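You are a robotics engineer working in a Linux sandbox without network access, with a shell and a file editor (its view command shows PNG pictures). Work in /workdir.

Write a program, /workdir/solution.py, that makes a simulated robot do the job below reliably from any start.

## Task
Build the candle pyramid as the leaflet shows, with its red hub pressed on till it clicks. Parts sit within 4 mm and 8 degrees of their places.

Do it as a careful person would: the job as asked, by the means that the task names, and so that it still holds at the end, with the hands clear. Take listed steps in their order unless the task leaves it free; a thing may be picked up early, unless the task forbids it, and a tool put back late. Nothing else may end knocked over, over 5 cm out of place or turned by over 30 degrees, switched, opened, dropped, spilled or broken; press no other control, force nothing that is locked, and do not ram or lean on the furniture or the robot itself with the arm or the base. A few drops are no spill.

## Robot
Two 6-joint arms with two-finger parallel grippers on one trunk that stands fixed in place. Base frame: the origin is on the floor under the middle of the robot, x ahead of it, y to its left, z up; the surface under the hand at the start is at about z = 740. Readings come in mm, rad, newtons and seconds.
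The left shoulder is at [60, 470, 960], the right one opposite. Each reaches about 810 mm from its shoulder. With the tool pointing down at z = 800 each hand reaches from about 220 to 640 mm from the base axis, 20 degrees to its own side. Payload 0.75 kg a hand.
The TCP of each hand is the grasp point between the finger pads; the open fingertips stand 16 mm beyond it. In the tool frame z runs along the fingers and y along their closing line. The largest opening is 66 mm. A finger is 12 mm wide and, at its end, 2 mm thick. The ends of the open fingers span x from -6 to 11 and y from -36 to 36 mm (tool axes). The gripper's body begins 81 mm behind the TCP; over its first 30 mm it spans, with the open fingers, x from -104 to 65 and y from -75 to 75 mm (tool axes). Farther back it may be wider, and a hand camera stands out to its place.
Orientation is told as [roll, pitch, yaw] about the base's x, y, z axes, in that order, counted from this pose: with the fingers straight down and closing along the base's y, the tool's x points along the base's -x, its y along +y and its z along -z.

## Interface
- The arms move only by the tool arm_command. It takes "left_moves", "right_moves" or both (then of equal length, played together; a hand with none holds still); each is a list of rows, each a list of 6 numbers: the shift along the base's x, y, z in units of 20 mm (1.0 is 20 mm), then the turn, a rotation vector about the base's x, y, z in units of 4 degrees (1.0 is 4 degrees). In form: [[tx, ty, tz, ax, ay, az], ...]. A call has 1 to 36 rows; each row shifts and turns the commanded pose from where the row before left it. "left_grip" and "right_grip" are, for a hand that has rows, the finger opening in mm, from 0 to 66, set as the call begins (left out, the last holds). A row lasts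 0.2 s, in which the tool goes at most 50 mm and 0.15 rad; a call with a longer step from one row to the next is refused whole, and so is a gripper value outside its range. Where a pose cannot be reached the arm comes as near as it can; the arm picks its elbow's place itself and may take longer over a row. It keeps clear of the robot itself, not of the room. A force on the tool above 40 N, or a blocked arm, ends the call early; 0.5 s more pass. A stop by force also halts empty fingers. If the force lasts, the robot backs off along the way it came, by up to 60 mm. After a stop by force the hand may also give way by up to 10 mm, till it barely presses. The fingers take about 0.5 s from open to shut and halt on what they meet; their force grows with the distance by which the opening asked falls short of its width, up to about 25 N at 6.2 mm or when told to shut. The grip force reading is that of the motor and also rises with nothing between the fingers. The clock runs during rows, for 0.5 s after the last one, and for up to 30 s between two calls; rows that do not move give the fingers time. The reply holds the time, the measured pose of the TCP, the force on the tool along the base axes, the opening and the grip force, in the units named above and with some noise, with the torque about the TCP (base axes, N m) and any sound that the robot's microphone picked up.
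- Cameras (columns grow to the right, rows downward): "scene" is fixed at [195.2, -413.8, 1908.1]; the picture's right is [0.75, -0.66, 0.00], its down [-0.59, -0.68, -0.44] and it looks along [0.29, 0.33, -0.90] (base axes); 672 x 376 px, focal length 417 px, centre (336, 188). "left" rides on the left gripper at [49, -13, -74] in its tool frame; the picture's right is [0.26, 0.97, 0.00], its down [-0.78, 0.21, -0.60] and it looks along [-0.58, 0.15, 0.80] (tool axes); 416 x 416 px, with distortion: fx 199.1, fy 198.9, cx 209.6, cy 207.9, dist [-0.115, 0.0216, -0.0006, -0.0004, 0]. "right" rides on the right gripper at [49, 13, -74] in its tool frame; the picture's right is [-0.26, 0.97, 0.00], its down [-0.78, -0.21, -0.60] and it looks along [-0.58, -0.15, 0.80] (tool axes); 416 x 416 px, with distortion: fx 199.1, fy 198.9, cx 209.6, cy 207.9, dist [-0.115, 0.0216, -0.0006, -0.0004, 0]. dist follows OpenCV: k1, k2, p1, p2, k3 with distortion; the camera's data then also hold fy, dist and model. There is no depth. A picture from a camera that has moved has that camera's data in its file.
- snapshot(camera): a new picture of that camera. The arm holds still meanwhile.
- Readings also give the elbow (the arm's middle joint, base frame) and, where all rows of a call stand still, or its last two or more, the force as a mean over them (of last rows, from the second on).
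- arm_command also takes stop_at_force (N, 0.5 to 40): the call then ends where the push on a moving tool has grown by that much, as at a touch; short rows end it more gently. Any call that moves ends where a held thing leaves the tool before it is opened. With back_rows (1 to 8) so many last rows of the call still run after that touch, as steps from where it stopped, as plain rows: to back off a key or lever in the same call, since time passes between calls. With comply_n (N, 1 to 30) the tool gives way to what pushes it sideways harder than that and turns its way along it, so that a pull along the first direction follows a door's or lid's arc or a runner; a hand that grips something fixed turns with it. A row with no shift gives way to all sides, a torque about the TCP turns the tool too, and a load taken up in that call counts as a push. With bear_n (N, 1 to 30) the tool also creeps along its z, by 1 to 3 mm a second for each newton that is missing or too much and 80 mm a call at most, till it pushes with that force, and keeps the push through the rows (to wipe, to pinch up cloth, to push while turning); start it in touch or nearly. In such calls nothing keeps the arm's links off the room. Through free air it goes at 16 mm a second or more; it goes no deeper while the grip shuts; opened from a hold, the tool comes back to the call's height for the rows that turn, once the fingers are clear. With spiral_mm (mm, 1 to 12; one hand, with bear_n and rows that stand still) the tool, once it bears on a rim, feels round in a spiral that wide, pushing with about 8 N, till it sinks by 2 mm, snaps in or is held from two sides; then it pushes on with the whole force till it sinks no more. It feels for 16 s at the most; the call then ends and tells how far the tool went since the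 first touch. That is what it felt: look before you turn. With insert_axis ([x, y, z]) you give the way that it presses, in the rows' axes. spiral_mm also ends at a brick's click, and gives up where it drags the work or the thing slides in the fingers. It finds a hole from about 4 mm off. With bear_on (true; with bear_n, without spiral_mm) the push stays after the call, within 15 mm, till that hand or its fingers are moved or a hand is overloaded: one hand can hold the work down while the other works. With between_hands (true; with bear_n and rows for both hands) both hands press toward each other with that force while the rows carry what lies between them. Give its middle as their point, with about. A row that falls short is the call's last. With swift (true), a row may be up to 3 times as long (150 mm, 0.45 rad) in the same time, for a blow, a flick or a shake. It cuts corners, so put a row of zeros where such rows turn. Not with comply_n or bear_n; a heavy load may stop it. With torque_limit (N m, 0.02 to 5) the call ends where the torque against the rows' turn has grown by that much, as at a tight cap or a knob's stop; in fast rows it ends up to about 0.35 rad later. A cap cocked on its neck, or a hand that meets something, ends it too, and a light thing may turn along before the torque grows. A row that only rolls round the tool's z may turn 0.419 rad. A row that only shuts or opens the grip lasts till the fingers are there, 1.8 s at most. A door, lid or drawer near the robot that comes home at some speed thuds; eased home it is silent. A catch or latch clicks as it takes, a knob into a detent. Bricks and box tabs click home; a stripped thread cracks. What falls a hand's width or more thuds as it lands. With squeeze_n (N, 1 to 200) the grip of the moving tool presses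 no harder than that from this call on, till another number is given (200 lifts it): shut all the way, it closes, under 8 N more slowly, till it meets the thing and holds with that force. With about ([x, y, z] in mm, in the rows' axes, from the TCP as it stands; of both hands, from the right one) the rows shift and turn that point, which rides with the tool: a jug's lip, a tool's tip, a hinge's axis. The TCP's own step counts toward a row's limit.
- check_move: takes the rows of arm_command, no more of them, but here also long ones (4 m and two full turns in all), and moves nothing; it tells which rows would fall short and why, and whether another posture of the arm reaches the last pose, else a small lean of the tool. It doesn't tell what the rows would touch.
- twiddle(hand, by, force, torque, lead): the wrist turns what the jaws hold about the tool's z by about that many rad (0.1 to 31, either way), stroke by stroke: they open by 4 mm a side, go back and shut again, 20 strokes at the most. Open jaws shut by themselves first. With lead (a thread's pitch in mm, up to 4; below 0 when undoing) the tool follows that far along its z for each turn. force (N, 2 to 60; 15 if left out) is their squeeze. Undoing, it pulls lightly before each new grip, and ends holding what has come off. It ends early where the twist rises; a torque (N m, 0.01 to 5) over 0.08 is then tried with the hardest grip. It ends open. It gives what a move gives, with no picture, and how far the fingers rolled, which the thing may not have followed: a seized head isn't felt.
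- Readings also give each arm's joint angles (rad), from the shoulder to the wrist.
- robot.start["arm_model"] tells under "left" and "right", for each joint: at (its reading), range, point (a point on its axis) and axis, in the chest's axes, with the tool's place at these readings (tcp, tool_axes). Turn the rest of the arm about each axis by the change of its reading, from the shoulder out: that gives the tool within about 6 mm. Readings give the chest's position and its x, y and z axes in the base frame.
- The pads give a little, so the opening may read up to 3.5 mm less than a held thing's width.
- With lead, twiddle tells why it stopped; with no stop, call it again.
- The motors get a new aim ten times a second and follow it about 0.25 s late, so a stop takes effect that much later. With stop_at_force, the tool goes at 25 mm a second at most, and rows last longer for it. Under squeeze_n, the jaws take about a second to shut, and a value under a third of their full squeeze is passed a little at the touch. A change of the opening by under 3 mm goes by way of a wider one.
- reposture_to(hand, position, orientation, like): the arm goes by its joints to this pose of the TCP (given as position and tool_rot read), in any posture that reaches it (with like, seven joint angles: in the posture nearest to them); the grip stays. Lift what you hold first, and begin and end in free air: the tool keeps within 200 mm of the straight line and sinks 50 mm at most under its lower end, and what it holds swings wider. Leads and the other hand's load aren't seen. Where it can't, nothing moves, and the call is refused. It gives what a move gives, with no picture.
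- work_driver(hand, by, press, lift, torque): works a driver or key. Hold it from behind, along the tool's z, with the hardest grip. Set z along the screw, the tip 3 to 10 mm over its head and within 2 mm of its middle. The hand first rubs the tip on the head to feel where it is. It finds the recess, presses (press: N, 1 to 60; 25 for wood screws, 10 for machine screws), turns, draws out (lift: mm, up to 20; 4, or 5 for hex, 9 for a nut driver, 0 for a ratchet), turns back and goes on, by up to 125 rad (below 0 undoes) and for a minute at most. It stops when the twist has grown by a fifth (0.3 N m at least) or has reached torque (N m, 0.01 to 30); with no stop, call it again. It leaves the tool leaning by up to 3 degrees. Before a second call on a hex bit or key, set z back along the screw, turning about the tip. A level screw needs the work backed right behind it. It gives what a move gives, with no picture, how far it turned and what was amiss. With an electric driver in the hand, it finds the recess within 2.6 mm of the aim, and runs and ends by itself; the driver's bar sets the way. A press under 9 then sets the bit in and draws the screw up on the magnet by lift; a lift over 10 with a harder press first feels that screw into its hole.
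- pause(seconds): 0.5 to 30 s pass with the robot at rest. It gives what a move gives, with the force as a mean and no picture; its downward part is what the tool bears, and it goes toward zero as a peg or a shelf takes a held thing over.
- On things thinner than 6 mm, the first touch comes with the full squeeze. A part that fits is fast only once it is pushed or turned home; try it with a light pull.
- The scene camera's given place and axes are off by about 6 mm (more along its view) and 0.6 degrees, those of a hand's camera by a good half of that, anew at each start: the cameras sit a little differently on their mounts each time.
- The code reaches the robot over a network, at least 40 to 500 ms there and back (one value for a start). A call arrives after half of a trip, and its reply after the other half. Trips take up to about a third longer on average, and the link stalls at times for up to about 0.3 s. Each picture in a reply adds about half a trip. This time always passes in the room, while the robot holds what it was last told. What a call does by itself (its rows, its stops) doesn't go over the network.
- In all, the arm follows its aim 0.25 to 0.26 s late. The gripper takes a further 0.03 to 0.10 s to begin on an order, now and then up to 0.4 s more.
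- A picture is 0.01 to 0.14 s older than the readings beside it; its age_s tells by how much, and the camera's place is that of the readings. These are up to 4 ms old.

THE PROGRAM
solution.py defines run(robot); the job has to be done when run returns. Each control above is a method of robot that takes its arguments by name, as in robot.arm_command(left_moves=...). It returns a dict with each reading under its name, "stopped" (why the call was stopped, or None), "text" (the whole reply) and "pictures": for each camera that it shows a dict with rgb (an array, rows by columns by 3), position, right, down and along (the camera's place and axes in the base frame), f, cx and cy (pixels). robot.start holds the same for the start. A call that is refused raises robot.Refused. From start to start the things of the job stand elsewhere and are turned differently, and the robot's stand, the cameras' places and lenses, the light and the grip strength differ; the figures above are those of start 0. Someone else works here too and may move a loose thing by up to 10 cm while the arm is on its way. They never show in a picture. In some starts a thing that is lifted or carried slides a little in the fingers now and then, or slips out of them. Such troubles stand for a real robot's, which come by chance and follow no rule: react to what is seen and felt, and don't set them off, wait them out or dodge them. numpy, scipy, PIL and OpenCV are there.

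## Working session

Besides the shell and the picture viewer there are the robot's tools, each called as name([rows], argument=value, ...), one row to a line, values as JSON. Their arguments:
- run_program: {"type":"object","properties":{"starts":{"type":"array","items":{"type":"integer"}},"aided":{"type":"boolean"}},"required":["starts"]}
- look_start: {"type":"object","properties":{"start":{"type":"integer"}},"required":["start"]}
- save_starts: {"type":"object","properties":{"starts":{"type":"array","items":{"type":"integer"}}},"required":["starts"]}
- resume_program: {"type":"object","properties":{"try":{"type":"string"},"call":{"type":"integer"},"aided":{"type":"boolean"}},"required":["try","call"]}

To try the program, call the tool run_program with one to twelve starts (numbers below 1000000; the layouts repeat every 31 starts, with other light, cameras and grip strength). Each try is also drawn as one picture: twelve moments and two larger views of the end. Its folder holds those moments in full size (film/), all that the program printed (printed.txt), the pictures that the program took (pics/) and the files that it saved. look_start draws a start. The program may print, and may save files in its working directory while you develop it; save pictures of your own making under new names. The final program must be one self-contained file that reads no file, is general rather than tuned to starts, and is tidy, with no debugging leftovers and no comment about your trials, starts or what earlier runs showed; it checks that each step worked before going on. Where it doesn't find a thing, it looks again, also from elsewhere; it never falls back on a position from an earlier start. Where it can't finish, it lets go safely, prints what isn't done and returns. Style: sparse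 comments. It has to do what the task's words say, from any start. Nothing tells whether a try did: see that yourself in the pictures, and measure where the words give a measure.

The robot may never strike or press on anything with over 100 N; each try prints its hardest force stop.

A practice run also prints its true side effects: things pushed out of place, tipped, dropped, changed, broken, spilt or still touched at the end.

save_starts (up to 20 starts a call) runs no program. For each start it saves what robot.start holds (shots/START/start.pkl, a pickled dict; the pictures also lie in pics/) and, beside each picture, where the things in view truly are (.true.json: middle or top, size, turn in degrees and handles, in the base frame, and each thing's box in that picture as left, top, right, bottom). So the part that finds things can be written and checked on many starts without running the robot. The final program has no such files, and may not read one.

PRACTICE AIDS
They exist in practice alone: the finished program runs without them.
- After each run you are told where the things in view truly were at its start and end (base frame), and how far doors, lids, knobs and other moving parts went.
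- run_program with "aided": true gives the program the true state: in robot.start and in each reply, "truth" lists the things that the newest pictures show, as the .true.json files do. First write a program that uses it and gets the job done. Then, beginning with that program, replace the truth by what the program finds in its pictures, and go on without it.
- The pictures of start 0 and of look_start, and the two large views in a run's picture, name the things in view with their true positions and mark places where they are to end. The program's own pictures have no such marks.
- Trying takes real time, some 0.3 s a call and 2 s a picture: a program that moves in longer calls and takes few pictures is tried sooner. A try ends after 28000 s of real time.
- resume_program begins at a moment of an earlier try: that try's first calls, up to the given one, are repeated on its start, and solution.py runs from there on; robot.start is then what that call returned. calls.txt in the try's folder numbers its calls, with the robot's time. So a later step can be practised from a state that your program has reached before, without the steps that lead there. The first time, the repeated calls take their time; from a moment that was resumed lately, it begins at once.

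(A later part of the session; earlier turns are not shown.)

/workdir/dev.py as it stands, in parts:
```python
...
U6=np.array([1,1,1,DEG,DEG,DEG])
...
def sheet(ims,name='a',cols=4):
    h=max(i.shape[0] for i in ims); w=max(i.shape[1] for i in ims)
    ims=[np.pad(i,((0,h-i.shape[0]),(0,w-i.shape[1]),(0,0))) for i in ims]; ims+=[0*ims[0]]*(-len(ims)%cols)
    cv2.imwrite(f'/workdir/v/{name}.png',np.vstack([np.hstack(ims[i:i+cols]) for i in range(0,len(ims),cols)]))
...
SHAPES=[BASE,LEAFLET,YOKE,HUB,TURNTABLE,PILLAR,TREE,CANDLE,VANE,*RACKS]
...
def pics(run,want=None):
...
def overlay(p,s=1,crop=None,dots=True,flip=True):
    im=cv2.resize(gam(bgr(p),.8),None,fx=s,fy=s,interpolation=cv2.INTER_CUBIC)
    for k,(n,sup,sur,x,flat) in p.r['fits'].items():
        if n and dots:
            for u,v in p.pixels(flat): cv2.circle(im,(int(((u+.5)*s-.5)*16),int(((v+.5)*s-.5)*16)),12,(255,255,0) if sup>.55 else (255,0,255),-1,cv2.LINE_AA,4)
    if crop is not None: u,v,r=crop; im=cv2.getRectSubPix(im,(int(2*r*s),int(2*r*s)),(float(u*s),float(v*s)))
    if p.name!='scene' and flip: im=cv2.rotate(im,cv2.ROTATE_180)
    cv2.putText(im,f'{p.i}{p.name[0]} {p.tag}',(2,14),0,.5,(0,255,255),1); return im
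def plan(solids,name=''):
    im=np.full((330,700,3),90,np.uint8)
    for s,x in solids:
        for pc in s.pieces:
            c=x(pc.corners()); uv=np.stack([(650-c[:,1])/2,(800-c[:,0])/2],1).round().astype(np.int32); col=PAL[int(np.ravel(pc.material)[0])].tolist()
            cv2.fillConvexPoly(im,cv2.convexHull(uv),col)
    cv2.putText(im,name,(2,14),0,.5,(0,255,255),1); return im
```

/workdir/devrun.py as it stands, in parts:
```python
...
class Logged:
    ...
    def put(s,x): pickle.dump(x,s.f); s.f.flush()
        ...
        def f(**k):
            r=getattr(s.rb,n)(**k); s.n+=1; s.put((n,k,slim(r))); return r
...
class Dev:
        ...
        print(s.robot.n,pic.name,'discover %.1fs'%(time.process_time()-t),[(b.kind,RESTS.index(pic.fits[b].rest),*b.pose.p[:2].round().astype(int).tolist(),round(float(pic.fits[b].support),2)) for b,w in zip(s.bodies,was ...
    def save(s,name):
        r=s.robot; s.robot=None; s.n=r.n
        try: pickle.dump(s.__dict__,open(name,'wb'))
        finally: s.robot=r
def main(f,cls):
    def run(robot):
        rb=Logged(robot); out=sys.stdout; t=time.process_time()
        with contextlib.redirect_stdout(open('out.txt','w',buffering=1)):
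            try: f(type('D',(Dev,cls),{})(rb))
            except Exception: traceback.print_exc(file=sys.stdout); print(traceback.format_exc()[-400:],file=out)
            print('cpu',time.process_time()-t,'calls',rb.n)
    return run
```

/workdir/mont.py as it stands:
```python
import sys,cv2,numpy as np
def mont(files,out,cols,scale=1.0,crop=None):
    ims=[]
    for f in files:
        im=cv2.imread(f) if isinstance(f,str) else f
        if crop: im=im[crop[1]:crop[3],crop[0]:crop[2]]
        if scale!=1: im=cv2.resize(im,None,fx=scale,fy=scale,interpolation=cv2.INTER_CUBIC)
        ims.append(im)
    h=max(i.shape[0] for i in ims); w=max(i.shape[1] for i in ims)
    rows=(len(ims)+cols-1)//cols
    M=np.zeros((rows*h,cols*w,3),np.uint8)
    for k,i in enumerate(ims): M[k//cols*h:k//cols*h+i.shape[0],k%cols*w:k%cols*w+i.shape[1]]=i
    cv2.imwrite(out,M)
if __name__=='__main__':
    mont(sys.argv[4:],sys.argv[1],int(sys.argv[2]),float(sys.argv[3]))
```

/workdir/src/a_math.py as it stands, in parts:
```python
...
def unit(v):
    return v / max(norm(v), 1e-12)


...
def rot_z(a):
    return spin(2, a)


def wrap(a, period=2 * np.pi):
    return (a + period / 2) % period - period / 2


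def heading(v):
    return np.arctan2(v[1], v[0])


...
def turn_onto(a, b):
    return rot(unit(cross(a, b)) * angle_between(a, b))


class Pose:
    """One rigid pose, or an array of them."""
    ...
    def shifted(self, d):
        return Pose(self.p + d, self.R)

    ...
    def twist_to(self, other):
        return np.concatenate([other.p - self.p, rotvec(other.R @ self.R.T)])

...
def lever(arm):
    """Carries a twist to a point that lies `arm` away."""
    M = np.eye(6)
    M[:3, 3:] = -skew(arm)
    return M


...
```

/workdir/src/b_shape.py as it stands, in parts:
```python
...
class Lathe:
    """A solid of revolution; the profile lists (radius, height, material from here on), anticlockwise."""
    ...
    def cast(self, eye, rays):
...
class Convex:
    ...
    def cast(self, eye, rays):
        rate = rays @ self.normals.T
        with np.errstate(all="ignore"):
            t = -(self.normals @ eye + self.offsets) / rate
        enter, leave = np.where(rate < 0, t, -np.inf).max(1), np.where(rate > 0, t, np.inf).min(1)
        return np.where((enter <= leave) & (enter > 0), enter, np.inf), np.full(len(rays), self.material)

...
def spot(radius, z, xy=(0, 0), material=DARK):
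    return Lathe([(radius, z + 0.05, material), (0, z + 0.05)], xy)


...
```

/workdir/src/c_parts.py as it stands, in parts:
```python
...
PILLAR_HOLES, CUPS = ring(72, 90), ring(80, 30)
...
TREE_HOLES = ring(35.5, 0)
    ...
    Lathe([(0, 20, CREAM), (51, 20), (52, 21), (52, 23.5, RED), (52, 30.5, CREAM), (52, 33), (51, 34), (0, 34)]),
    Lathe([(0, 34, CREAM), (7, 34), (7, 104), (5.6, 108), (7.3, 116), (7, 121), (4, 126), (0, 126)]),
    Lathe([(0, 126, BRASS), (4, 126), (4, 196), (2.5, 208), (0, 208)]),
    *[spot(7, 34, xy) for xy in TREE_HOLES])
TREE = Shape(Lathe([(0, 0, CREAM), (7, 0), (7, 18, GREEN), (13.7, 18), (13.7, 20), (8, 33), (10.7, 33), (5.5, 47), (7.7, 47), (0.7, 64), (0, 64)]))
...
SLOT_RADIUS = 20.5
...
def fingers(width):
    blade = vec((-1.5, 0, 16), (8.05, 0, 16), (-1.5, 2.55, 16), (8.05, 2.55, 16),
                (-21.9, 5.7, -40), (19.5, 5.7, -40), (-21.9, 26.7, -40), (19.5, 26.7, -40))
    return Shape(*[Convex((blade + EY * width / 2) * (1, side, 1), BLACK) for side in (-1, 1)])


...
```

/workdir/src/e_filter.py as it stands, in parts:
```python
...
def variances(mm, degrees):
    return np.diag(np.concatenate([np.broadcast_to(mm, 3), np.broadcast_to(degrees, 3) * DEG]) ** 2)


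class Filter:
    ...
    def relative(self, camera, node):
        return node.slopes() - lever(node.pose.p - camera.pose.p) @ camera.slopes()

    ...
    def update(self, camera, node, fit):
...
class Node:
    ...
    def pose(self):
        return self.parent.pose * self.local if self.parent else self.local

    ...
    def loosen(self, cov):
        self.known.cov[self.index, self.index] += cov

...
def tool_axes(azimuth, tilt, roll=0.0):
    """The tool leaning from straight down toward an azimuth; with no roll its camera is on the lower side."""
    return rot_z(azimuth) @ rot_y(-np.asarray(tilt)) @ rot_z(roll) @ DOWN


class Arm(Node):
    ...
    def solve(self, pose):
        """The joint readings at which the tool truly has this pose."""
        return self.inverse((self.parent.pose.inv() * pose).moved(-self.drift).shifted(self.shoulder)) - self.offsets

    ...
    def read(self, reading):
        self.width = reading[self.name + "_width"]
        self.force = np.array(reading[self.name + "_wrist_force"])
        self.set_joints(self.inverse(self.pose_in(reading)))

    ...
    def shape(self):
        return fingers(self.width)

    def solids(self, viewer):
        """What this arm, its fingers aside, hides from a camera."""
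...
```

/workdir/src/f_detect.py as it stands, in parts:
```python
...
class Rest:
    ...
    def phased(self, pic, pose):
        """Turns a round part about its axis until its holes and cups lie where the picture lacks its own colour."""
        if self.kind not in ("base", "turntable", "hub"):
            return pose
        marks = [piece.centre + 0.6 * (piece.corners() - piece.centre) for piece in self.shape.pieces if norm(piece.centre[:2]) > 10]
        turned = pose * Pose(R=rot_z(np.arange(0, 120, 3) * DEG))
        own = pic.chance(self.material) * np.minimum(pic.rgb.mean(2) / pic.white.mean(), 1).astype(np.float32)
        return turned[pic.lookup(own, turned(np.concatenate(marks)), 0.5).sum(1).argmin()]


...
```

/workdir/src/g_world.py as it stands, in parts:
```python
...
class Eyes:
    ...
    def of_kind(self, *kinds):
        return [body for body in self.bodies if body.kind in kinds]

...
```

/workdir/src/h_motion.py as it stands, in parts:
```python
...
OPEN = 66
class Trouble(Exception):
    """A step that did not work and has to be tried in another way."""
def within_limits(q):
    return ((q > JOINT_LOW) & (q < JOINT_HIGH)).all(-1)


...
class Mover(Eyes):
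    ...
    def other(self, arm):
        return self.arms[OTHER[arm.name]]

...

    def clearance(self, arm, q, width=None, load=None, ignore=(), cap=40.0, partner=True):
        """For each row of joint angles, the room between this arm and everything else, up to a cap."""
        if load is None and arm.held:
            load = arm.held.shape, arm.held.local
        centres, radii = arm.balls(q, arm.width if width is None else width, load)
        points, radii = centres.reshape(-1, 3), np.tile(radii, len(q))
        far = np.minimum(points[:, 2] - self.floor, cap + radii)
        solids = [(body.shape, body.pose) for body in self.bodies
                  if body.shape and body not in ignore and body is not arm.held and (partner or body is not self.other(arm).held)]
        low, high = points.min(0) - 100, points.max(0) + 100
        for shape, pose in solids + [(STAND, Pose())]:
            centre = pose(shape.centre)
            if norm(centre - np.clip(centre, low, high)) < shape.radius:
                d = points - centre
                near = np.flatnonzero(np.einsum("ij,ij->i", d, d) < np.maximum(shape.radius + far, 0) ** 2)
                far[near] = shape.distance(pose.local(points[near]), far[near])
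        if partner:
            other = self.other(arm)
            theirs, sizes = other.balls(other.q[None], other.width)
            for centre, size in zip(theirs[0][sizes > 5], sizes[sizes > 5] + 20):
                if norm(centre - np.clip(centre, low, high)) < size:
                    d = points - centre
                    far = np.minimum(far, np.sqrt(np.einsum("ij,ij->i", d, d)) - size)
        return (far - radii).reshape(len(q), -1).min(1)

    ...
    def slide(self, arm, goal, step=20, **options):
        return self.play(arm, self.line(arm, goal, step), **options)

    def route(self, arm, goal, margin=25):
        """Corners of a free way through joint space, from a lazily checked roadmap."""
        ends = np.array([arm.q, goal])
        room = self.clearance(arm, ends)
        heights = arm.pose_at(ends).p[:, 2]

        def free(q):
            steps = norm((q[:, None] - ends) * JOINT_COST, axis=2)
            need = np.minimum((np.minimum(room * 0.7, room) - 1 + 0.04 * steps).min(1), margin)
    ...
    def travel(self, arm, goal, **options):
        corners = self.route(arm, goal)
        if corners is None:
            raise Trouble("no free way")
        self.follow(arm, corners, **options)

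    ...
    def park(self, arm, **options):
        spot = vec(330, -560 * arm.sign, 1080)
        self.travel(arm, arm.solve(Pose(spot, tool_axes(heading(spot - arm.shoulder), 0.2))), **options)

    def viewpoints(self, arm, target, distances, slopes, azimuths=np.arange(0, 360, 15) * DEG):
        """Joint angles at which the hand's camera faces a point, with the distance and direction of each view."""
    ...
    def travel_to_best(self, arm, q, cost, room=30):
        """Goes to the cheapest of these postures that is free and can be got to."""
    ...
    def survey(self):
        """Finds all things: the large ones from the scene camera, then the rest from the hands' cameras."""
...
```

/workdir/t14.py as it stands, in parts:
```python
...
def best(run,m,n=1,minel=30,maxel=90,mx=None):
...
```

```bash
cd /workdir; python - <<'E'
import re
p='src/c_parts.py'; s=open(p).read()
s=s.replace("Lathe([(0, 34, CREAM), (7, 34), (7, 104), (5.6, 108), (7.3, 116), (7, 121), (4, 126), (0, 126)]),\n    Lathe([(0, 126, BRASS), (4, 126),","Lathe([(0, 34, CREAM), (7.5, 34), (7.5, 100), (5.8, 105), (7.5, 113), (7, 118), (4, 123), (0, 123)]),\n    Lathe([(0, 123, BRASS), (4, 123),").replace("spot(7, 34, xy)","spot(7.6, 34, xy)")
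open(p,'w').write(s)
p='src/h_motion.py'; s=open(p).read()
s=s.replace('''ignore=(), cap=40.0, partner=True):
        """For each row of joint angles, the room between this arm and everything else, up to a cap."""''','''ignore=(), cap=40.0, partner=True, fine=False):
        """For each row of joint angles, the room between this arm and everything else, up to a cap.

        For fine work the fingertips' room counts several times, since their place is known best.
        """''')
s=s.replace("        return (far - radii).reshape(len(q), -1).min(1)","        return ((far - radii) * (np.maximum(7 / radii, 1) if fine else 1)).reshape(len(q), -1).min(1)")
s=s.replace('''    def route(self''','''    def reach(self, arm, goal, tolerance=0.6, point=(0, 0, 0), step=15):
        """Slides to a pose and corrects until a point of the tool is there."""
        for _ in range(3):
            if not self.slide(arm, goal, step):
                raise Trouble("the arm was stopped")
            if norm(arm.pose(point) - goal(point)) < tolerance:
                break

    def relax(self, arm):
        """Takes the strain out of an arm that presses on something."""
        arm.aim = arm.q + arm.sag
        self.call("arm_command", **{arm.name + "_moves": [row.tolist() for row in arm.rows([arm.q])]})

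    def route(self''')
open(p,'w').write(s)
E
cat > src/i_plan.py <<'E'


# ---------------------------------------------------------------- grips and seats

PAD = vec(3.3, 0, 16)
BACK_OFF, HOVER = 45, 18


def backed(distance):
    return Pose((0, 0, -distance))


class Part:
    """How a kind of part is held and where it sits.  A hold is (point, finger depth beyond it, tilts, cost)."""

    def __init__(self, thickness, opening, turns, holds, host=None, seats=(), entry=0.0, azimuth=0):
        self.thickness, self.opening, self.host, self.entry = thickness, opening, host, entry
        self.seats = list(seats)
        self.period = 2 * np.pi / turns if turns < 24 else 0
        self.turns = Pose(R=rot_z(np.arange(turns) * 2 * np.pi / turns))
        rows = [(*point, depth, tilt, flip, cost + 0.3 * ((abs(tilt) - 40) / 30) ** 2 + 0.5 * ((tilt < 0) != flip))
                for point, depth, tilts, cost in holds for tilt in tilts for flip in (0, 1)]
        *point, depth, tilt, flip, self.costs = np.array(rows).T
        R = tool_axes(azimuth * DEG, tilt * DEG, flip * np.pi)
        self.grips = Pose(np.transpose(point) - R @ PAD + R[..., 2] * depth[:, None], R)


def upright(heights, depth, tilts):
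    return [((0, 0, height), depth, tilts, 0.15 * k) for k, height in enumerate(heights)]


PARTS = dict(
    base=Part(15, 40, 24, upright([32], 6, (15, 30, 45))),
    turntable=Part(13, 40, 24, upright([88, 70], 7, range(35, 81, 15)), "base", [Pose((0, 0, 21))], 19),
    tree=Part(20, 42, 24, upright([33], 4, range(15, 91, 15)), "turntable", [Pose((*xy, 24)) for xy in TREE_HOLES], 10),
    pillar=Part(13, 34, 24, upright([70, 105, 130], 7, range(30, 91, 15)), "base", [Pose((*xy, 7.7)) for xy in PILLAR_HOLES], 12),
    yoke=Part(12, 30, 3, [((0, r, 5.5), 0.5, range(20, 51, 10), 0) for r in (34, 44)], "base", [Pose((0, 0, 169.7))], 60, -90),
    candle=Part(12, 34, 24, upright([52], 7, range(15, 91, 15)), "base", [Pose((*xy, 22)) for xy in CUPS], 14),
    hub=Part(59, OPEN, 24, upright([16], 5, range(15, 76, 15)), "turntable", [Pose((0, 0, 192))], 16),
    vane=Part(8, 19, 1, [((12, 0, 4.7), 0, range(-45, 46, 15), 0)], "hub",
              [Pose(R=rot_z(k * np.pi / 3)) * Pose((SLOT_RADIUS, 0, 26)) for k in range(6)], 17, 180))


def strain(q):
    """A cost for joints near their limits, infinite beyond them."""
    margin = np.minimum(q - JOINT_LOW, JOINT_HIGH - q)
    return np.where(within_limits(q), (np.maximum(1 - margin / vec(0.2, 0.2, 0.5, 0.4, 0.3, 0.4), 0) ** 2).sum(-1), np.inf)


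def joined(poses):
    return Pose(np.concatenate([pose.p.reshape(-1, 3) for pose in poses]), np.concatenate([pose.R.reshape(-1, 3, 3) for pose in poses]))


class Planner(Mover):
    def access(self, arm, body, poses, grips, rise, wanted=True):
        """Costs [pose, grip] of holding a body there, with room to leave upward with it and backward without it."""
        part = PARTS[body.kind]
        tools = poses[:, None] * grips
        stations = [tools * backed(BACK_OFF * s) for s in (0, 0.4, 1)] + [tools.shifted(EZ * rise * s) for s in (0.5, 1)]
        q = np.array([arm.solve(station) for station in stations])
        cost = np.where(wanted & (np.ptp(q, axis=0) < 0.9).all(-1), strain(q).max(0), np.inf)
        room = np.full(cost.shape, 12.0)
        for k, station in enumerate(q):
            ok = np.isfinite(cost) & (room > 3)
            if ok.any():
                width = part.opening if k < 3 else part.thickness
                room[ok] = np.minimum(room[ok], self.clearance(arm, station[ok], width, False, [body], 12, False, True))
        return np.where(room > 3, cost + (1 - room / 12) ** 2, np.inf)

    def takings(self, arm, body, pose=None, wanted=True):
        """For each grip, the cost of taking a body with it and the tool's pose on the body."""
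        part = PARTS[body.kind]
        cost = self.access(arm, body, (pose or body.pose) * part.turns, part.grips, 40, wanted)
        return cost.min(0), part.turns[cost.argmin(0)] * part.grips

    def settings(self, arm, body, goal, grips, rise, wanted=True):
        """For each grip, the cost of setting a body at a goal and the turn that it then has."""
        turns = PARTS[body.kind].turns
        cost = self.access(arm, body, goal * turns, grips, rise, wanted)
        return cost.min(0), turns[cost.argmin(0)]

    def watch(self, arm, worker, target):
        """Brings a free hand's camera to where it sees a point across the worker's own line of sight."""
        q, distances, directions = self.viewpoints(arm, target, vec(150, 200, 270, 360), vec(20, 35, 50) * DEG)
        own = unit((target - worker.camera.pose.p) * (1, 1, 0))
        cost = np.log(distances) + 1.5 * (directions @ own) ** 2 + np.abs(directions[:, 2] + 0.5) + 0.5 * strain(q)
        eyes = target - directions * distances[:, None]
        scene = [(worker.shape, worker.pose), *worker.solids(arm.name)]
        scene += [(body.shape, body.pose) for body in self.bodies if not body.lost and body is not worker.held]
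        for point in target + vec((0, 0, 3), (0, 0, 12), (9, 0, 3), (-9, 0, 3), (0, 9, 3), (0, -9, 3)):
            rays = eyes - point
            cost += 0.5 * (cast(scene, point, rays / norm(rays, axis=1, keepdims=True))[0] < distances)
        self.travel_to_best(arm, q, cost, 22)
E
cat > src/j_handle.py <<'E'


# ---------------------------------------------------------------- handling

class Handler(Planner):
    def confirm(self, arm, body):
        """Looks at a body and makes sure that it is still about where it was."""
        pic = self.look(arm.name, [body])
        fit = pic.fits.get(body)
        if fit and fit.count > 25 and fit.support < 0.4:
            body.trust = -0.1
            raise Trouble(f"the {body.kind} is not where it was")

    def pick(self, arm, body, grip):
        part = PARTS[body.kind]
        self.tag = "pick " + body.kind  #DEV
        self.travel(arm, arm.solve(body.pose * grip * backed(BACK_OFF)), **{arm.name + "_grip": part.opening})
        body.loosen(variances((2, 2, 0.3), (0.3, 0.3, 2)))
        for distance in (14, 0):
            self.confirm(arm, body)
            self.reach(arm, body.pose * grip * backed(distance), 0.7 + distance / 10)
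        self.confirm(arm, body)
        self.log("at grip", arm.pose.twist_to(body.pose * grip))  #DEV
        if norm(arm.pose.p - (body.pose * grip).p) > 1:
            self.reach(arm, body.pose * grip)
        self.grip(arm, 0)
        self.log("closed", arm.width, arm.pose.twist_to(body.pose * grip))  #DEV
        if abs(arm.width - part.thickness) > 5:
            self.let_go(arm, part.opening)
            raise Trouble(f"the {body.kind} is not in the grip")
        local = arm.pose.inv() * body.pose
        centred = Pose(R=turn_onto(local.R @ grip.R[:, 1], EY) @ local.R)
        contact = grip(PAD)
        body.put(arm, centred.shifted(local(contact) * (1, 0, 1) - centred(contact)), variances(0, 0))
        body.seat, arm.held = None, body
        self.unsettle(arm, 1.0, 2.0)
        self.slide(arm, arm.pose.shifted(EZ * 40), 5, free=False)
        before = body.local  #DEV
        self.look(arm.name, [body])
        self.log("lifted", arm.width, before.twist_to(body.local))  #DEV

    def unsettle(self, arm, mm, degrees):
        """Allows for the held part having slid or swung between the fingers."""
        to_origin = lever(arm.held.local.p - PAD + 5 * EZ)
        arm.held.loosen(to_origin @ variances(mm * vec(1, 0.3, 1), degrees * vec(0.6, 1, 0.6)) @ to_origin.T)

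    def let_go(self, arm, opening):
        self.grip(arm, opening)
        self.slide(arm, arm.pose * backed(BACK_OFF), 8, free=False)

    def aim(self, arm, goal, height):
        """The tool's pose that holds its part this high over a goal."""
        part, body = PARTS[arm.held.kind], arm.held
        now = goal.inv() * body.pose
        turn = heading((turn_onto(now.R[:, 2], EZ) @ now.R)[:, 0])
        return goal * Pose((0, 0, height), rot_z(turn - wrap(turn, part.period) if part.period else turn)) * body.local.inv()

    def inspect(self, arm, host):
        bodies = [body for body in (self.bodies[0], host, arm.held) if body]
        for name in (arm.name, OTHER[arm.name]):
            self.look(name, list(dict.fromkeys(bodies)))

    def insert(self, arm, seat):
        body = arm.held
        part = PARTS[body.kind]
        host = self.of_kind(part.host)[0]
        self.tag = "set " + body.kind  #DEV
        cost, turn = self.settings(arm, body, host.pose * seat, joined([body.local.inv()]), part.entry + HOVER)
        if not np.isfinite(cost[0]):
            raise Trouble("the seat is out of reach")
        self.travel(arm, arm.solve(host.pose * seat * Pose((0, 0, part.entry + HOVER)) * turn[0] * body.local.inv()))
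        self.unsettle(arm, 1.0, 1.5)
        self.watch(self.other(arm), arm, (host.pose * seat)((0, 0, part.entry)))
        for gap in (8, 3, 3):
            self.inspect(arm, host)
            self.report(arm, host, seat, "over")  #DEV
            self.reach(arm, self.aim(arm, host.pose * seat, part.entry + gap), 0.4, body.local.p, 5)
            self.report(arm, host, seat, "moved")  #DEV
        for height in (part.entry - 5, -4):
            self.slide(arm, self.aim(arm, host.pose * seat, height), 2.5, free=False)
            self.report(arm, host, seat, "pushed")  #DEV
            self.unsettle(arm, 1.0, 1.5)
            self.inspect(arm, host)
            self.report(arm, host, seat, "seen")  #DEV
            if (host.pose * seat).local(body.pose.p)[2] > part.entry - 2:
                raise Trouble("it does not go in")
        self.relax(arm)
        body.put(host, host.pose.inv() * body.pose, variances(1.5, 2))
        body.seat, arm.held = seat, None
        self.let_go(arm, part.opening)
        self.tag = "done " + body.kind  #DEV
        for name in HANDS:
            self.look(name)
        self.log("sits", seat.local(body.local.p), body.local.tilt() / DEG)  #DEV

    def place_next(self, kind):
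        part = PARTS[kind]
        host = self.of_kind(part.host)[0]
        for arm in self.arms.values():
            self.park(arm)
        taken = [body.seat for body in self.of_kind(kind)]
        takings = {(arm, body): self.takings(arm, body) for arm in self.arms.values() for body in self.of_kind(kind) if not body.seat and not body.lost}
        plans = []
        for seat in part.seats:
            if seat not in taken:
                setting = {arm: self.settings(arm, self.of_kind(kind)[0], host.pose * seat, part.grips, part.entry + HOVER)[0] for arm in self.arms.values()}
                options = [(total.min(), arm, body, grips[total.argmin()], seat, total.argmin())
                           for (arm, body), (cost, grips) in takings.items() for total in [cost + setting[arm] + part.costs]]
                plans.append(min(options, key=lambda option: option[0]))
        self.log(kind, [(round(p[0], 2), p[1].name, p[5]) for p in plans])  #DEV
        cost, arm, body, grip, seat, _ = (min if kind == "vane" else max)((plan for plan in plans if np.isfinite(plan[0])), key=lambda plan: plan[0])
        self.pick(arm, body, grip)
        self.checkpoint()  #DEV
        self.insert(arm, seat)
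        self.checkpoint()  #DEV
E
python - <<'E'
p='/workdir/devrun.py'; s=open(p).read()
a=s.index("    def save(s,name):"); b=s.index("def main(")
s=s[:a]+'''    def save(s,name):
        d=dict(s.__dict__,n=s.robot.n+s.__dict__.get('n0',0)); d.pop('robot'); Pk(open(name,'wb')).dump(d)
    def checkpoint(s):
        n=s.robot.n+s.__dict__.get('n0',0); s.save(f'ck_{n}.pkl'); print('== checkpoint',n,'t=%.0f'%s.last['time'],'cpu %.0f'%time.process_time())
    def log(s,*a):
        print(s.robot.n,*[x/U6 if getattr(x,'shape',0)==(6,) else round(float(x),2) if isinstance(x,float) else x for x in a])
    def report(s,arm,host,seat,what):
        b=arm.held; X=(host.pose*seat).inv()*b.pose; J=s.known.relative(host,b); sg=np.sqrt(np.diag(J@s.known.cov@J.T))[:3]
        s.log(what,X.p,'tilt',X.R[:2,2]/DEG,'yaw %.1f'%(heading(X.R[:,0])/DEG),'sig',sg,'w',arm.width,'F',arm.force,s.fitnote,s.heard())
        s.fitnote=''
    fitnote=''
    def heard(s):
        t=s.last['text']; return (t[t.index('heard'):].split('\\n')[0] if 'heard' in t else '')+(str(s.last['stopped']) if s.last['stopped'] else '')
    def look(s,name,*a,**k):
        p=super().look(name,*a,**k); s.fitnote=s.fitnote[-80:]+' %s:'%name[0]+','.join('%s%d/%.2f'%(getattr(b,'kind','f')[:2],f.count,f.support) for b,f in p.fits.items())[:60]; return p
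    def call(s,c,**k):
        r=super().call(c,**k); h=s.heard()
        if h or 'out of reach' in r['text']: s.log('!!',h,'OUT OF REACH'*('out of reach' in r['text']))
        return r
def shared():
    return SHAPES+[x for p in PARTS.values() for x in p.seats]
class Pk(pickle.Pickler):
    def persistent_id(s,o):
        if isinstance(o,(Shape,Pose)):
            for i,x in enumerate(shared()):
                if x is o: return i
class Un(pickle.Unpickler):
    def persistent_load(s,i): return shared()[i]
def load(name,cls,robot=None):
    M=object.__new__(type('D',(Dev,cls),{})); M.__dict__.update(Un(open(name,'rb')).load()); M.robot=robot or type('R',(),dict(n=0,put=lambda *a:0))(); M.n0=M.n; return M
def main(f,cls,resume=None):
    def run(robot):
        rb=Logged(robot); out=sys.stdout; t=time.process_time()
        with contextlib.redirect_stdout(open('out.txt','w',buffering=1)):
            try:
                if resume:
                    M=load(glob.glob('/workdir/runs/'+resume)[0],cls,rb); print('resume gap',[norm(np.array(robot.start[h+'_position'])-M.last[h+'_position']) for h in HANDS])
                else: M=type('D',(Dev,cls),{})(rb)
                f(M)
            except Exception: traceback.print_exc(file=sys.stdout); print(traceback.format_exc()[-400:],file=out)
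            print('cpu',time.process_time()-t,'calls',rb.n)
    return run
'''
open(p,'w').write(s)
E
cat > t20.py <<'E'
from devrun import *
M=load('runs/012_start62/state.pkl',Handler)
for b in M.bodies:
    if b.shape: b.shape=[s for s in SHAPES if len(s.pieces)==len(b.shape.pieces) and abs(s.radius-b.shape.radius)<.5][0]
    print(b.kind,b.pose.p.round(),round(b.trust,2),end='; ')
base=M.bodies[0]
for kind in ('turntable','tree','pillar','yoke','candle','hub','vane'):
    t=time.time(); part=PARTS[kind]; host=M.of_kind(part.host)[0]
    print(kind)
    for arm in M.arms.values():
        for b in M.of_kind(kind):
            if b.shape: print(' take',arm.name,M.takings(arm,b)[0][:14])
        for seat in part.seats: print('  set',arm.name,M.settings(arm,b,host.pose*seat,part.grips,part.entry+HOVER)[0][:14])
    for b,seat in zip(M.of_kind(kind),part.seats): b.put(host,seat,variances(1,1))
    print(time.time()-t)
E
python t20.py; cat runs/012_start62/calls.txt | head -8
```

```text
1 1.2 s arm_command
2 4.7 s arm_command
3 6.0 s arm_command
4 12.1 s arm_command
5 12.2 s snapshot
6 19.3 s arm_command
7 19.4 s snapshot
8 24.4 s arm_commandTraceback (most recent call last):
  File "/workdir/t20.py", line 5, in <module>
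    print(b.kind,b.pose.p.round(),round(b.trust,2),end='; ')
                                        ^^^^^^^
AttributeError: 'Body' object has no attribute 'trust'
```

```bash
cd /workdir; sed -i 's#012_start62#013_start116#' t20.py; python t20.py | cut -c1-900
```

```text
base [381.   2. 740.] 0.16; leaflet [730. -76. 744.] 0.8; yoke [ 326. -217.  740.] 0.58; hub [ 367. -395.  747.] 0.8; turntable [597. -85. 741.] 0.74; rack [288. 294. 738.] 0.8; rack [484. 272. 739.] 0.8; rack [ 557. -320.  739.] 0.8; pillar [ 574. -221.  754.] 0.8; pillar [ 566. -266.  754.] 0.8; pillar [ 558. -311.  754.] 0.8; tree [390. 149. 740.] 0.64; tree [524.  22. 740.] 0.8; tree [395. 409. 740.] 0.8; candle [284. 331. 746.] 0.8; candle [280. 377. 745.] 0.69; candle [277. 424. 745.] 0.8; vane [584. 196. 755.] 0.8; vane [677. 389. 756.] 0.8; vane [418. 320. 756.] 0.8; vane [472. 299. 766.] 0.8; vane [545. 478. 756.] 0.27; vane [582.  70. 756.] 0.8; turntable
 take left [inf inf inf inf inf inf inf inf inf inf inf inf inf inf]
  set left [0.   0.   0.   0.   0.   0.   0.07  inf 0.   0.   0.   0.   0.   0.29]
 take right [0.   0.   0.   0.   0.   0.   0.04  inf 0.   0.   0.   0.   0.   0.37]
  set right [0.   0.   0.   0.   0.   0.   0.   0.18 0.   0.   0.   0.   0.   0.  ]
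0.3659529685974121
tree
 take left [0.   0.   0.   0.   0.   0.   0.23  inf  inf  inf  inf  inf]
 take left [ inf  inf 0.   0.   0.01 0.41  inf  inf  inf  inf  inf  inf]
 take left [0.   0.   0.   0.   0.   0.   0.22  inf  inf  inf  inf  inf]
  set left [ inf  inf  inf  inf 0.54 0.5  0.69  inf  inf  inf  inf  inf]
  set left [ inf  inf  inf 0.   0.   0.   0.   0.23 0.01  inf  inf  inf]
  set left [inf inf inf  0.  0.  0.  0.  0. inf inf inf inf]
 take right [ inf  inf  inf  inf 0.55 0.47  inf  inf  inf  inf  inf  inf]
 take right [ inf  inf 0.24 0.37 0.11 0.13 0.29  inf  inf  inf  inf  inf]
 take right [inf inf inf inf inf inf inf inf inf inf inf inf]
  set right [ inf  inf  inf 0.   0.   0.   0.   0.   0.    inf 0.15  inf]
  set right [ inf  inf  inf  inf 2.01  inf  inf  inf  inf  inf  inf  inf]
  set right [ inf  inf  inf 0.   0.   1.11 0.    inf  inf  inf  inf  inf]
0.8379526138305664
pillar
 take left [inf inf inf inf inf inf inf inf inf inf inf inf inf inf]
 take left [inf inf inf inf inf inf inf inf inf inf inf inf inf inf]
 take left [inf inf inf inf inf inf inf inf inf inf inf inf inf inf]
  set left [0.5  0.52 0.37 0.35 0.28 0.42 0.57  inf  inf  inf 0.1  0.   0.   0.  ]
  set left [ 0.  0.  0.  0.  0.  0.  0. inf inf inf  0.  0.  0.  0.]
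  set left [0.   0.   0.   0.86 0.    inf  inf  inf  inf  inf 0.   0.   0.   0.09]
 take right [0.   0.02 0.   0.   0.   0.   0.    inf 0.11  inf 0.   0.   0.   0.  ]
 take right [ inf  inf 0.53 0.29 0.11 0.05 0.04  inf 0.37  inf  inf  inf  inf 0.29]
 take right [0.   0.   0.   0.   0.   0.   0.    inf 0.39  inf 0.   0.   0.   0.  ]
  set right [0.   0.   0.   0.   0.   0.   0.01  inf 1.26  inf 0.01 0.   0.   0.  ]
  set right [0.12 0.06 0.    inf 0.09  inf  inf  inf  inf  inf 0.   0.   0.   0.08]
  set right [0.   0.   0.   0.   0.   0.   0.    inf 0.09  inf 0.   0.   0.   0.  ]
1.8369157314300537
yoke
 take left [inf inf inf inf inf inf inf inf inf inf inf inf inf inf]
  set left [0.    inf 0.   0.84 0.18 0.51  inf  inf 0.    inf 0.   0.81 0.22 0.47]
 take right [0.   0.   0.23 0.11 0.48  inf 0.78  inf 0.   0.01 0.25 0.13 0.5   inf]
  set right [0.    inf 0.    inf 0.45  inf  inf  inf 0.    inf 0.    inf 0.52  inf]
0.10814690589904785
candle
 take left [0.   0.   0.   0.   0.14 0.   0.3  0.69  inf  inf  inf  inf]
 take left [0.   0.   0.   0.   0.18 0.01 0.62 0.24  inf  inf  inf  inf]
 take left [0.   0.   0.01 0.   0.5  0.   0.96 0.12  inf  inf  inf  inf]
  set left [inf inf inf inf inf inf inf inf inf inf inf inf]
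  set left [ inf 0.   0.   0.   0.   0.   0.   0.   0.26  inf  inf  inf]
  set left [ inf 0.   0.   0.02 0.53  inf  inf  inf  inf  inf  inf  inf]
 take right [inf inf inf inf inf inf inf inf inf inf inf inf]
 take right [inf inf inf inf inf inf inf inf inf inf inf inf]
 take right [inf inf inf inf inf inf inf inf inf inf inf inf]
  set right [inf 0.  0.  0.  0.  0.  0.  0.  0.  inf 0.4 inf]
  set right [inf inf inf inf inf inf inf inf inf inf inf inf]
  set right [ inf 0.   0.   0.01 0.49  inf  inf  inf  inf  inf  inf  inf]
0.9127485752105713
hub
 take left [inf inf inf inf inf inf inf inf inf inf]
  set left [0.08 0.14 0.   0.   0.   0.   0.   0.   0.   0.  ]
 take right [0.   0.   0.   0.   0.08 0.   0.42  inf  inf  inf]
  set right [0.05 0.07 0.   0.   0.   0.   0.   0.   0.   0.  ]
0.2579777240753174
vane
 take left [ inf  inf  inf  inf 2.13  inf  inf  inf  inf  inf  inf  inf  inf  inf]
 take left [inf inf inf inf inf inf inf inf inf inf inf inf inf inf]
 take left [inf inf inf inf inf inf inf inf inf inf inf inf inf inf]
 take left [0.11 0.14 0.6  0.56 0.08 0.   0.51 0.   0.78 0.   1.35 1.14  inf  inf]
 take left [ inf  inf  inf  inf  inf  inf 0.08 0.02 0.   0.   0.22 0.52  inf  inf]
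 take left [ inf  inf 0.44 0.08 0.96 0.97  inf  inf  inf  inf  inf  inf  inf  inf]
  set left [ inf 0.52 0.16 0.15  inf  inf  inf  inf  inf  inf  inf  inf  inf  inf]
  set left [ inf 0.52 0.23 0.13  inf  inf  inf  inf  inf  inf  inf  inf  inf  inf]
  set left [inf inf inf inf inf inf inf inf inf inf inf inf inf inf]
  set left [ inf  inf  inf  inf  inf  inf  inf  inf 0.03 0.01 0.   0.   0.   0.  ]
  set left [ inf  inf  inf  inf  inf  inf  inf  inf 0.   0.12 0.   0.   0.   0.  ]
  set left [inf inf inf inf inf inf inf inf inf inf inf inf inf inf]
 take right [inf inf inf inf inf inf inf inf inf inf inf inf inf inf]
 take right [inf inf inf inf inf inf inf inf inf inf inf inf inf inf]
 take right [inf inf inf inf inf inf inf inf inf inf inf inf inf inf]
 take right [inf inf inf inf inf inf inf inf inf inf inf inf inf inf]
 take right [inf inf inf inf inf inf inf inf inf inf inf inf inf inf]
 take right [inf inf inf inf inf inf inf inf inf inf inf inf inf inf]
  set right [ inf  inf  inf  inf  inf  inf  inf  inf 0.01 0.   0.   0.   0.   0.  ]
  set right [inf inf inf inf inf inf inf inf inf inf inf inf inf inf]
  set right [0.43 0.35 0.08 0.05  inf  inf  inf  inf  inf  inf  inf  inf  inf  inf]
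  set right [0.42 0.34 0.07 0.06  inf  inf  inf  inf  inf  inf  inf  inf  inf  inf]
  set right [inf inf inf inf inf inf inf inf inf inf inf inf inf inf]
  set right [ inf  inf  inf  inf  inf  inf  inf  inf 0.   0.02 0.   0.   0.   0.  ]
0.3262486457824707
```

```bash
cd /workdir; cat > solution.py <<'E'
import sys; sys.path.insert(0,'/workdir')
from devrun import *
def job(M):
    M.survey(); print('unsure',[b.kind for b in M.bodies if not b.sure]); M.checkpoint()
    for kind in ['turntable']+['tree']*3+['pillar']*3+['yoke']:
        M.place_next(kind)
run=main(job,Handler)
E
```

```text
(no output)
```

run_program(starts=[0,2], aided=true)

```text
start 0: the program ran to its end; ended at 206 s after 107 calls; force stops 0; side effects: none; picture: runs/014_start0/film.png
truly, at the start (base frame, mm): pyramid base middle [484.0, 4.0, 760.0], turned -85.0 degrees; turntable middle [579.0, -512.0, 835.0], turned 41.0 degrees; little fir tree middle [380.0, 163.0, 772.0], turned -178.0 degrees; pyramid candle middle [323.0, 427.0, 782.0], turned -94.0 degrees; little fir tree middle [345.0, 297.0, 772.0], turned -118.0 degrees; pyramid candle middle [320.0, 382.0, 782.0], turned -94.0 degrees; little fir tree middle [291.0, 75.0, 772.0], turned 111.0 degrees; pyramid candle middle [316.0, 337.0, 782.0], turned -94.0 degrees; turned pillar middle [504.0, -216.0, 841.0], turned -76.0 degrees; turned pillar middle [514.0, -260.0, 841.0], turned -76.0 degrees; turned pillar middle [525.0, -303.0, 841.0], turned -76.0 degrees; three-armed yoke middle [366.0, -220.0, 745.0], turned -88.0 degrees; pyramid vane middle [579.0, 436.0, 747.0], turned -12.0 degrees; pyramid vane middle [508.0, 365.0, 765.0], turned 0.0 degrees; pyramid vane middle [404.0, 346.0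, 747.0], turned 79.0 degrees; pyramid vane middle [508.0, 265.0, 765.0], turned 0.0 degrees
truly, at the end (base frame, mm): pyramid base middle [484.0, 4.0, 760.0], turned -85.0 degrees; turntable middle [486.0, 4.0, 864.0], turned 112.0 degrees; little fir tree middle [417.0, 252.0, 752.0], turned 161.0 degrees; pyramid candle middle [323.0, 427.0, 782.0], turned -94.0 degrees; little fir tree middle [345.0, 297.0, 772.0], turned -118.0 degrees; pyramid candle middle [320.0, 382.0, 782.0], turned -94.0 degrees; little fir tree middle [291.0, 75.0, 772.0], turned 111.0 degrees; pyramid candle middle [316.0, 337.0, 782.0], turned -94.0 degrees; turned pillar middle [504.0, -216.0, 841.0], turned -76.0 degrees; turned pillar middle [514.0, -260.0, 841.0], turned -76.0 degrees; turned pillar middle [525.0, -303.0, 841.0], turned -76.0 degrees; three-armed yoke middle [366.0, -220.0, 745.0], turned -88.0 degrees; pyramid vane middle [579.0, 436.0, 747.0], turned -12.0 degrees; pyramid vane middle [508.0, 365.0, 765.0], turned 0.0 degrees; pyramid vane middle [404.0, 346.0, 747.0], turned 79.0 degrees; pyramid vane middle [508.0, 265.0, 765.0], turned 0.0 degrees
devrun.py", line 66, in run
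    f(M)
    ~^^^
  File "solution.py", line 6, in job
    M.place_next(kind)
    ~~~~~~~~~~~~^^^^^^
  File "/workdir/src/j_handle.py", line 112, in place_next
    self.pick(arm, body, grip)
    ~~~~~~~~~^^^^^^^^^^^^^^^^^
  File "/workdir/src/j_handle.py", line 30, in pick
    raise Trouble(f"the {body.kind} is not in the grip")
dev.Trouble: the tree is not in the grip

start 2: the program ran to its end; ended at 288 s after 112 calls; force stops 0; side effects: none; picture: runs/014_start2/film.png
truly, at the start (base frame, mm): pyramid base middle [409.0, -51.0, 760.0], turned 177.0 degrees; turntable middle [607.0, -449.0, 835.0], turned 32.0 degrees; little fir tree middle [332.0, 262.0, 772.0], turned 38.0 degrees; pyramid candle middle [239.0, 307.0, 782.0], turned -85.0 degrees; little fir tree middle [240.0, 22.0, 772.0], turned 70.0 degrees; pyramid candle middle [244.0, 262.0, 782.0], turned -85.0 degrees; little fir tree middle [238.0, 432.0, 772.0], turned -64.0 degrees; pyramid candle middle [248.0, 217.0, 782.0], turned -85.0 degrees; turned pillar middle [488.0, -278.0, 841.0], turned -88.0 degrees; turned pillar middle [489.0, -323.0, 841.0], turned -88.0 degrees; turned pillar middle [490.0, -368.0, 841.0], turned -88.0 degrees; three-armed yoke middle [335.0, -269.0, 745.0], turned -175.0 degrees; pyramid vane middle [523.0, 428.0, 747.0], turned 93.0 degrees; pyramid vane middle [346.0, 437.0, 747.0], turned 94.0 degrees; pyramid vane middle [483.0, 259.0, 765.0], turned -3.0 degrees; pyramid vane middle [481.0, 209.0, 765.0], turned -3.0 degrees
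truly, at the end (base frame, mm): pyramid base middle [409.0, -51.0, 760.0], turned 177.0 degrees; turntable middle [409.0, -51.0, 864.0], turned 42.0 degrees; little fir tree middle [331.0, 262.0, 772.0], turned 38.0 degrees; pyramid candle middle [239.0, 307.0, 782.0], turned -85.0 degrees; little fir tree middle [240.0, 22.0, 772.0], turned 70.0 degrees; pyramid candle middle [244.0, 262.0, 782.0], turned -85.0 degrees; little fir tree middle [238.0, 432.0, 772.0], turned -64.0 degrees; pyramid candle middle [248.0, 217.0, 782.0], turned -85.0 degrees; turned pillar middle [488.0, -278.0, 841.0], turned -88.0 degrees; turned pillar middle [489.0, -323.0, 841.0], turned -88.0 degrees; turned pillar middle [490.0, -368.0, 841.0], turned -88.0 degrees; three-armed yoke middle [335.0, -269.0, 745.0], turned -175.0 degrees; pyramid vane middle [523.0, 428.0, 747.0], turned 93.0 degrees; pyramid vane middle [346.0, 437.0, 747.0], turned 94.0 degrees; pyramid vane middle [483.0, 259.0, 765.0], turned -3.0 degrees; pyramid vane middle [481.0, 209.0, 765.0], turned -3.0 degrees
devrun.py", line 66, in run
    f(M)
    ~^^^
  File "solution.py", line 6, in job
    M.place_next(kind)
    ~~~~~~~~~~~~^^^^^^
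  File "/workdir/src/j_handle.py", line 112, in place_next
    self.pick(arm, body, grip)
    ~~~~~~~~~^^^^^^^^^^^^^^^^^
  File "/workdir/src/j_handle.py", line 30, in pick
    raise Trouble(f"the {body.kind} is not in the grip")
dev.Trouble: the tree is not in the grip
```

```bash
cd /workdir; for r in 014_start0 014_start2; do sed -n '/^unsure/,/Traceback/p' runs/$r/out.txt | cut -c1-260; done
```

```text
unsure []
== checkpoint 45 t=119 cpu 35
47 turntable [(np.float64(0.01), 'right', np.int64(0))]
55 at grip [ 1.68 -0.42  1.1   0.08 -0.18  0.15]
59 closed 13.0 [-0.87  0.56 -0.35 -0.03  0.08  0.07]
61 lifted 13.0 [-0.34  0.34 -0.02 -0.05  0.16  0.35]
== checkpoint 61 t=145 cpu 35
65 over [-9.68 -4.56 34.29] tilt [-0.83 -0.42] yaw 106.3 sig [0.46 0.96 0.56] w 13.0 F [-5.2 -6.7 -0.1] /0.94 r:tu415/0.61 r:tu413/0.60 r:tu397/0.59 r:tu358/0.58 r:tu355/0.62,ba63/0.73 l:tu230/0.63,ba234/0.59 
68 moved [ 3.19 -0.44 23.34] tilt [-0.35  0.38] yaw 106.2 sig [0.6  1.03 0.67] w 13.0 F [ 2.7  3.  -4.7]  
70 over [ 2.51 -1.35 23.97] tilt [-0.29  0.57] yaw 106.1 sig [0.36 0.75 0.47] w 13.0 F [ 2.7  3.  -4.7]  r:tu357/0.42,ba83/0.76 l:tu218/0.65,ba234/0.58 
73 moved [ 0.08 -0.88 22.06] tilt [-0.08  0.07] yaw 106.2 sig [0.46 0.8  0.54] w 13.0 F [ -8.2 -11.1  -1.3]  
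75 over [ 1.13 -1.27 22.79] tilt [0.11 0.47] yaw 105.8 sig [0.29 0.31 0.28] w 13.0 F [ -8.2 -11.1  -1.3]  r:tu361/0.63,ba80/0.75 l:tu219/0.63,ba230/0.56 
78 moved [ 1.16 -0.87 20.89] tilt [-0.24 -0.  ] yaw 105.9 sig [0.39 0.4  0.37] w 13.0 F [ 3.2  2.5 -5.8]  
79 pushed [-0.06 -0.03 14.8 ] tilt [-0.03 -0.08] yaw 105.9 sig [0.43 0.44 0.41] w 13.0 F [-4.4 -6.   2.5]  
81 seen [-0.28 -0.48 14.71] tilt [0.02 0.23] yaw 106.2 sig [0.28 0.29 0.27] w 13.0 F [-4.4 -6.   2.5]  r:tu362/0.64,ba110/0.72 l:tu215/0.60,ba218/0.59 
82 pushed [-1.77  2.57  3.03] tilt [ 0.56 -0.43] yaw 106.1 sig [0.41 0.41 0.39] w 13.0 F [0.3 1.  6.6]  
84 seen [-0.69 -0.36  3.35] tilt [-0.43  1.36] yaw 106.1 sig [0.27 0.28 0.26] w 13.0 F [0.3 1.  6.6]  r:tu368/0.63,ba159/0.69 l:tu214/0.60,ba215/0.59 
89 sits [-0.32 -0.63  3.23] 1.1
== checkpoint 89 t=174 cpu 38
91 tree [(np.float64(0.26), 'left', np.int64(4)), (np.float64(0.01), 'left', np.int64(4)), (np.float64(0.01), 'right', np.int64(4))]
101 at grip [-0.78  0.53 -0.61  0.31 -0.43 -0.22]
105 closed 0.0 [-0.95  1.26 -0.17  0.28  0.08 -0.02]
Traceback (most recent call last):
unsure ['tree']
== checkpoint 54 t=164 cpu 34
56 turntable [(np.float64(0.01), 'right', np.int64(0))]
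65 at grip [-0.8  -0.29  0.82 -0.21  0.01 -0.11]
69 closed 12.7 [ 1.35 -0.12  0.72 -0.   -0.36  0.17]
71 lifted 12.7 [0. 0. 0. 0. 0. 0.]
== checkpoint 71 t=198 cpu 35
75 over [-2.   -5.1  30.53] tilt [-0.44  0.27] yaw 135.4 sig [3.57 2.9  1.49] w 12.7 F [ 4.3  7.8 -2.2] /0.00 r:tu396/0.58 r:tu397/0.57 r:tu392/0.49 r:tu363/0.47 r:tu364/0.55,ba96/0.84 l:tu213/0.39,ba159/0.55 
78 moved [ 0.69 -0.44 27.53] tilt [0.26 0.14] yaw 135.4 sig [3.58 2.91 1.5 ] w 12.7 F [0.2 1.6 2. ]  
80 over [ 0.9  -0.2  27.56] tilt [0.2  0.19] yaw 135.4 sig [3.57 2.9  1.47] w 12.7 F [0.2 1.6 2. ]  r:tu364/0.52,ba95/0.79 l:tu213/0.40,ba159/0.54 
83 moved [-0.06 -1.89 20.53] tilt [-0.07  0.44] yaw 135.8 sig [3.58 2.9  1.48] w 12.7 F [ 1.6  2.4 -3.4]  
85 over [ 0.13 -1.49 20.64] tilt [-0.05  0.47] yaw 135.7 sig [3.57 2.89 1.46] w 12.7 F [ 1.6  2.4 -3.4]  r:tu364/0.54,ba112/0.83 l:tu202/0.45,ba165/0.52 
88 moved [-0.47  0.71 20.93] tilt [ 0.02 -0.1 ] yaw 135.8 sig [3.58 2.89 1.47] w 12.7 F [ 7.5 14.3 -2. ]  
89 pushed [-0.2   0.26 16.51] tilt [ 0.06 -0.18] yaw 135.8 sig [3.58 2.9  1.47] w 12.7 F [-0.1  1.9  3.1]  
91 seen [-0.86 -0.1  16.57] tilt [ 0.42 -0.05] yaw 135.5 sig [0.38 0.4  0.36] w 12.7 F [-0.1  1.9  3.1]  r:tu364/0.55,ba117/0.84 l:tu198/0.41,ba168/0.54 
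92 pushed [-1.09  0.87  3.85] tilt [-0.08 -0.33] yaw 135.5 sig [0.44 0.45 0.42] w 12.7 F [-1.1  1.   9.7]  
94 seen [-1.14  1.23  3.72] tilt [ 0.07 -0.28] yaw 135.6 sig [2.22 1.79 1.06] w 12.7 F [-1.1  1.   9.7]  r:tu366/0.54,ba163/0.77 l:tu183/0.38,ba190/0.55 
99 sits [-0.89 -0.4   3.65] 0.21
== checkpoint 99 t=250 cpu 49
101 tree [(np.float64(0.01), 'left', np.int64(4)), (np.float64(0.01), 'left', np.int64(4)), (np.float64(0.01), 'right', np.int64(4))]
107 at grip [ 0.11 -1.32 -0.16 -0.04 -0.01  0.58]
110 closed 25.8 [ 0.53  0.13  0.39  0.03 -0.06  0.04]
Traceback (most recent call last):
```

```bash
cd /workdir; cat > sh.py <<'E'
"sh.py run first last [scale cols dots]: overlay sheet of the pictures of these calls"
from dev import *
run=sys.argv[1]; a,b=int(sys.argv[2]),int(sys.argv[3]); s=float(sys.argv[4]) if len(sys.argv)>4 else 1
cols=int(sys.argv[5]) if len(sys.argv)>5 else 4; dots=len(sys.argv)<7 or sys.argv[6]=='1'
if os.path.exists('v/a.png'): os.remove('v/a.png')
sheet([overlay(p,s,dots=dots) for p in pics(run,lambda i,r:a<=i<=b)],cols=cols)
E
python sh.py 014_start0 80 104 1 4; sed -n 88,107p runs/014_start0/calls.txt
```

```text
88 174.3 s snapshot
89 174.8 s snapshot
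90 179.0 s arm_command
91 184.4 s arm_command
92 191.8 s arm_command
93 191.9 s snapshot
94 193.4 s arm_command
95 194.4 s arm_command
96 195.4 s arm_command
97 195.5 s snapshot
98 196.6 s arm_command
99 197.6 s arm_command
100 198.6 s arm_command
101 198.6 s snapshot
102 199.7 s arm_command
103 200.7 s arm_command
104 201.7 s arm_command
105 202.7 s arm_command
106 203.7 s arm_command
107 205.7 s arm_command
```

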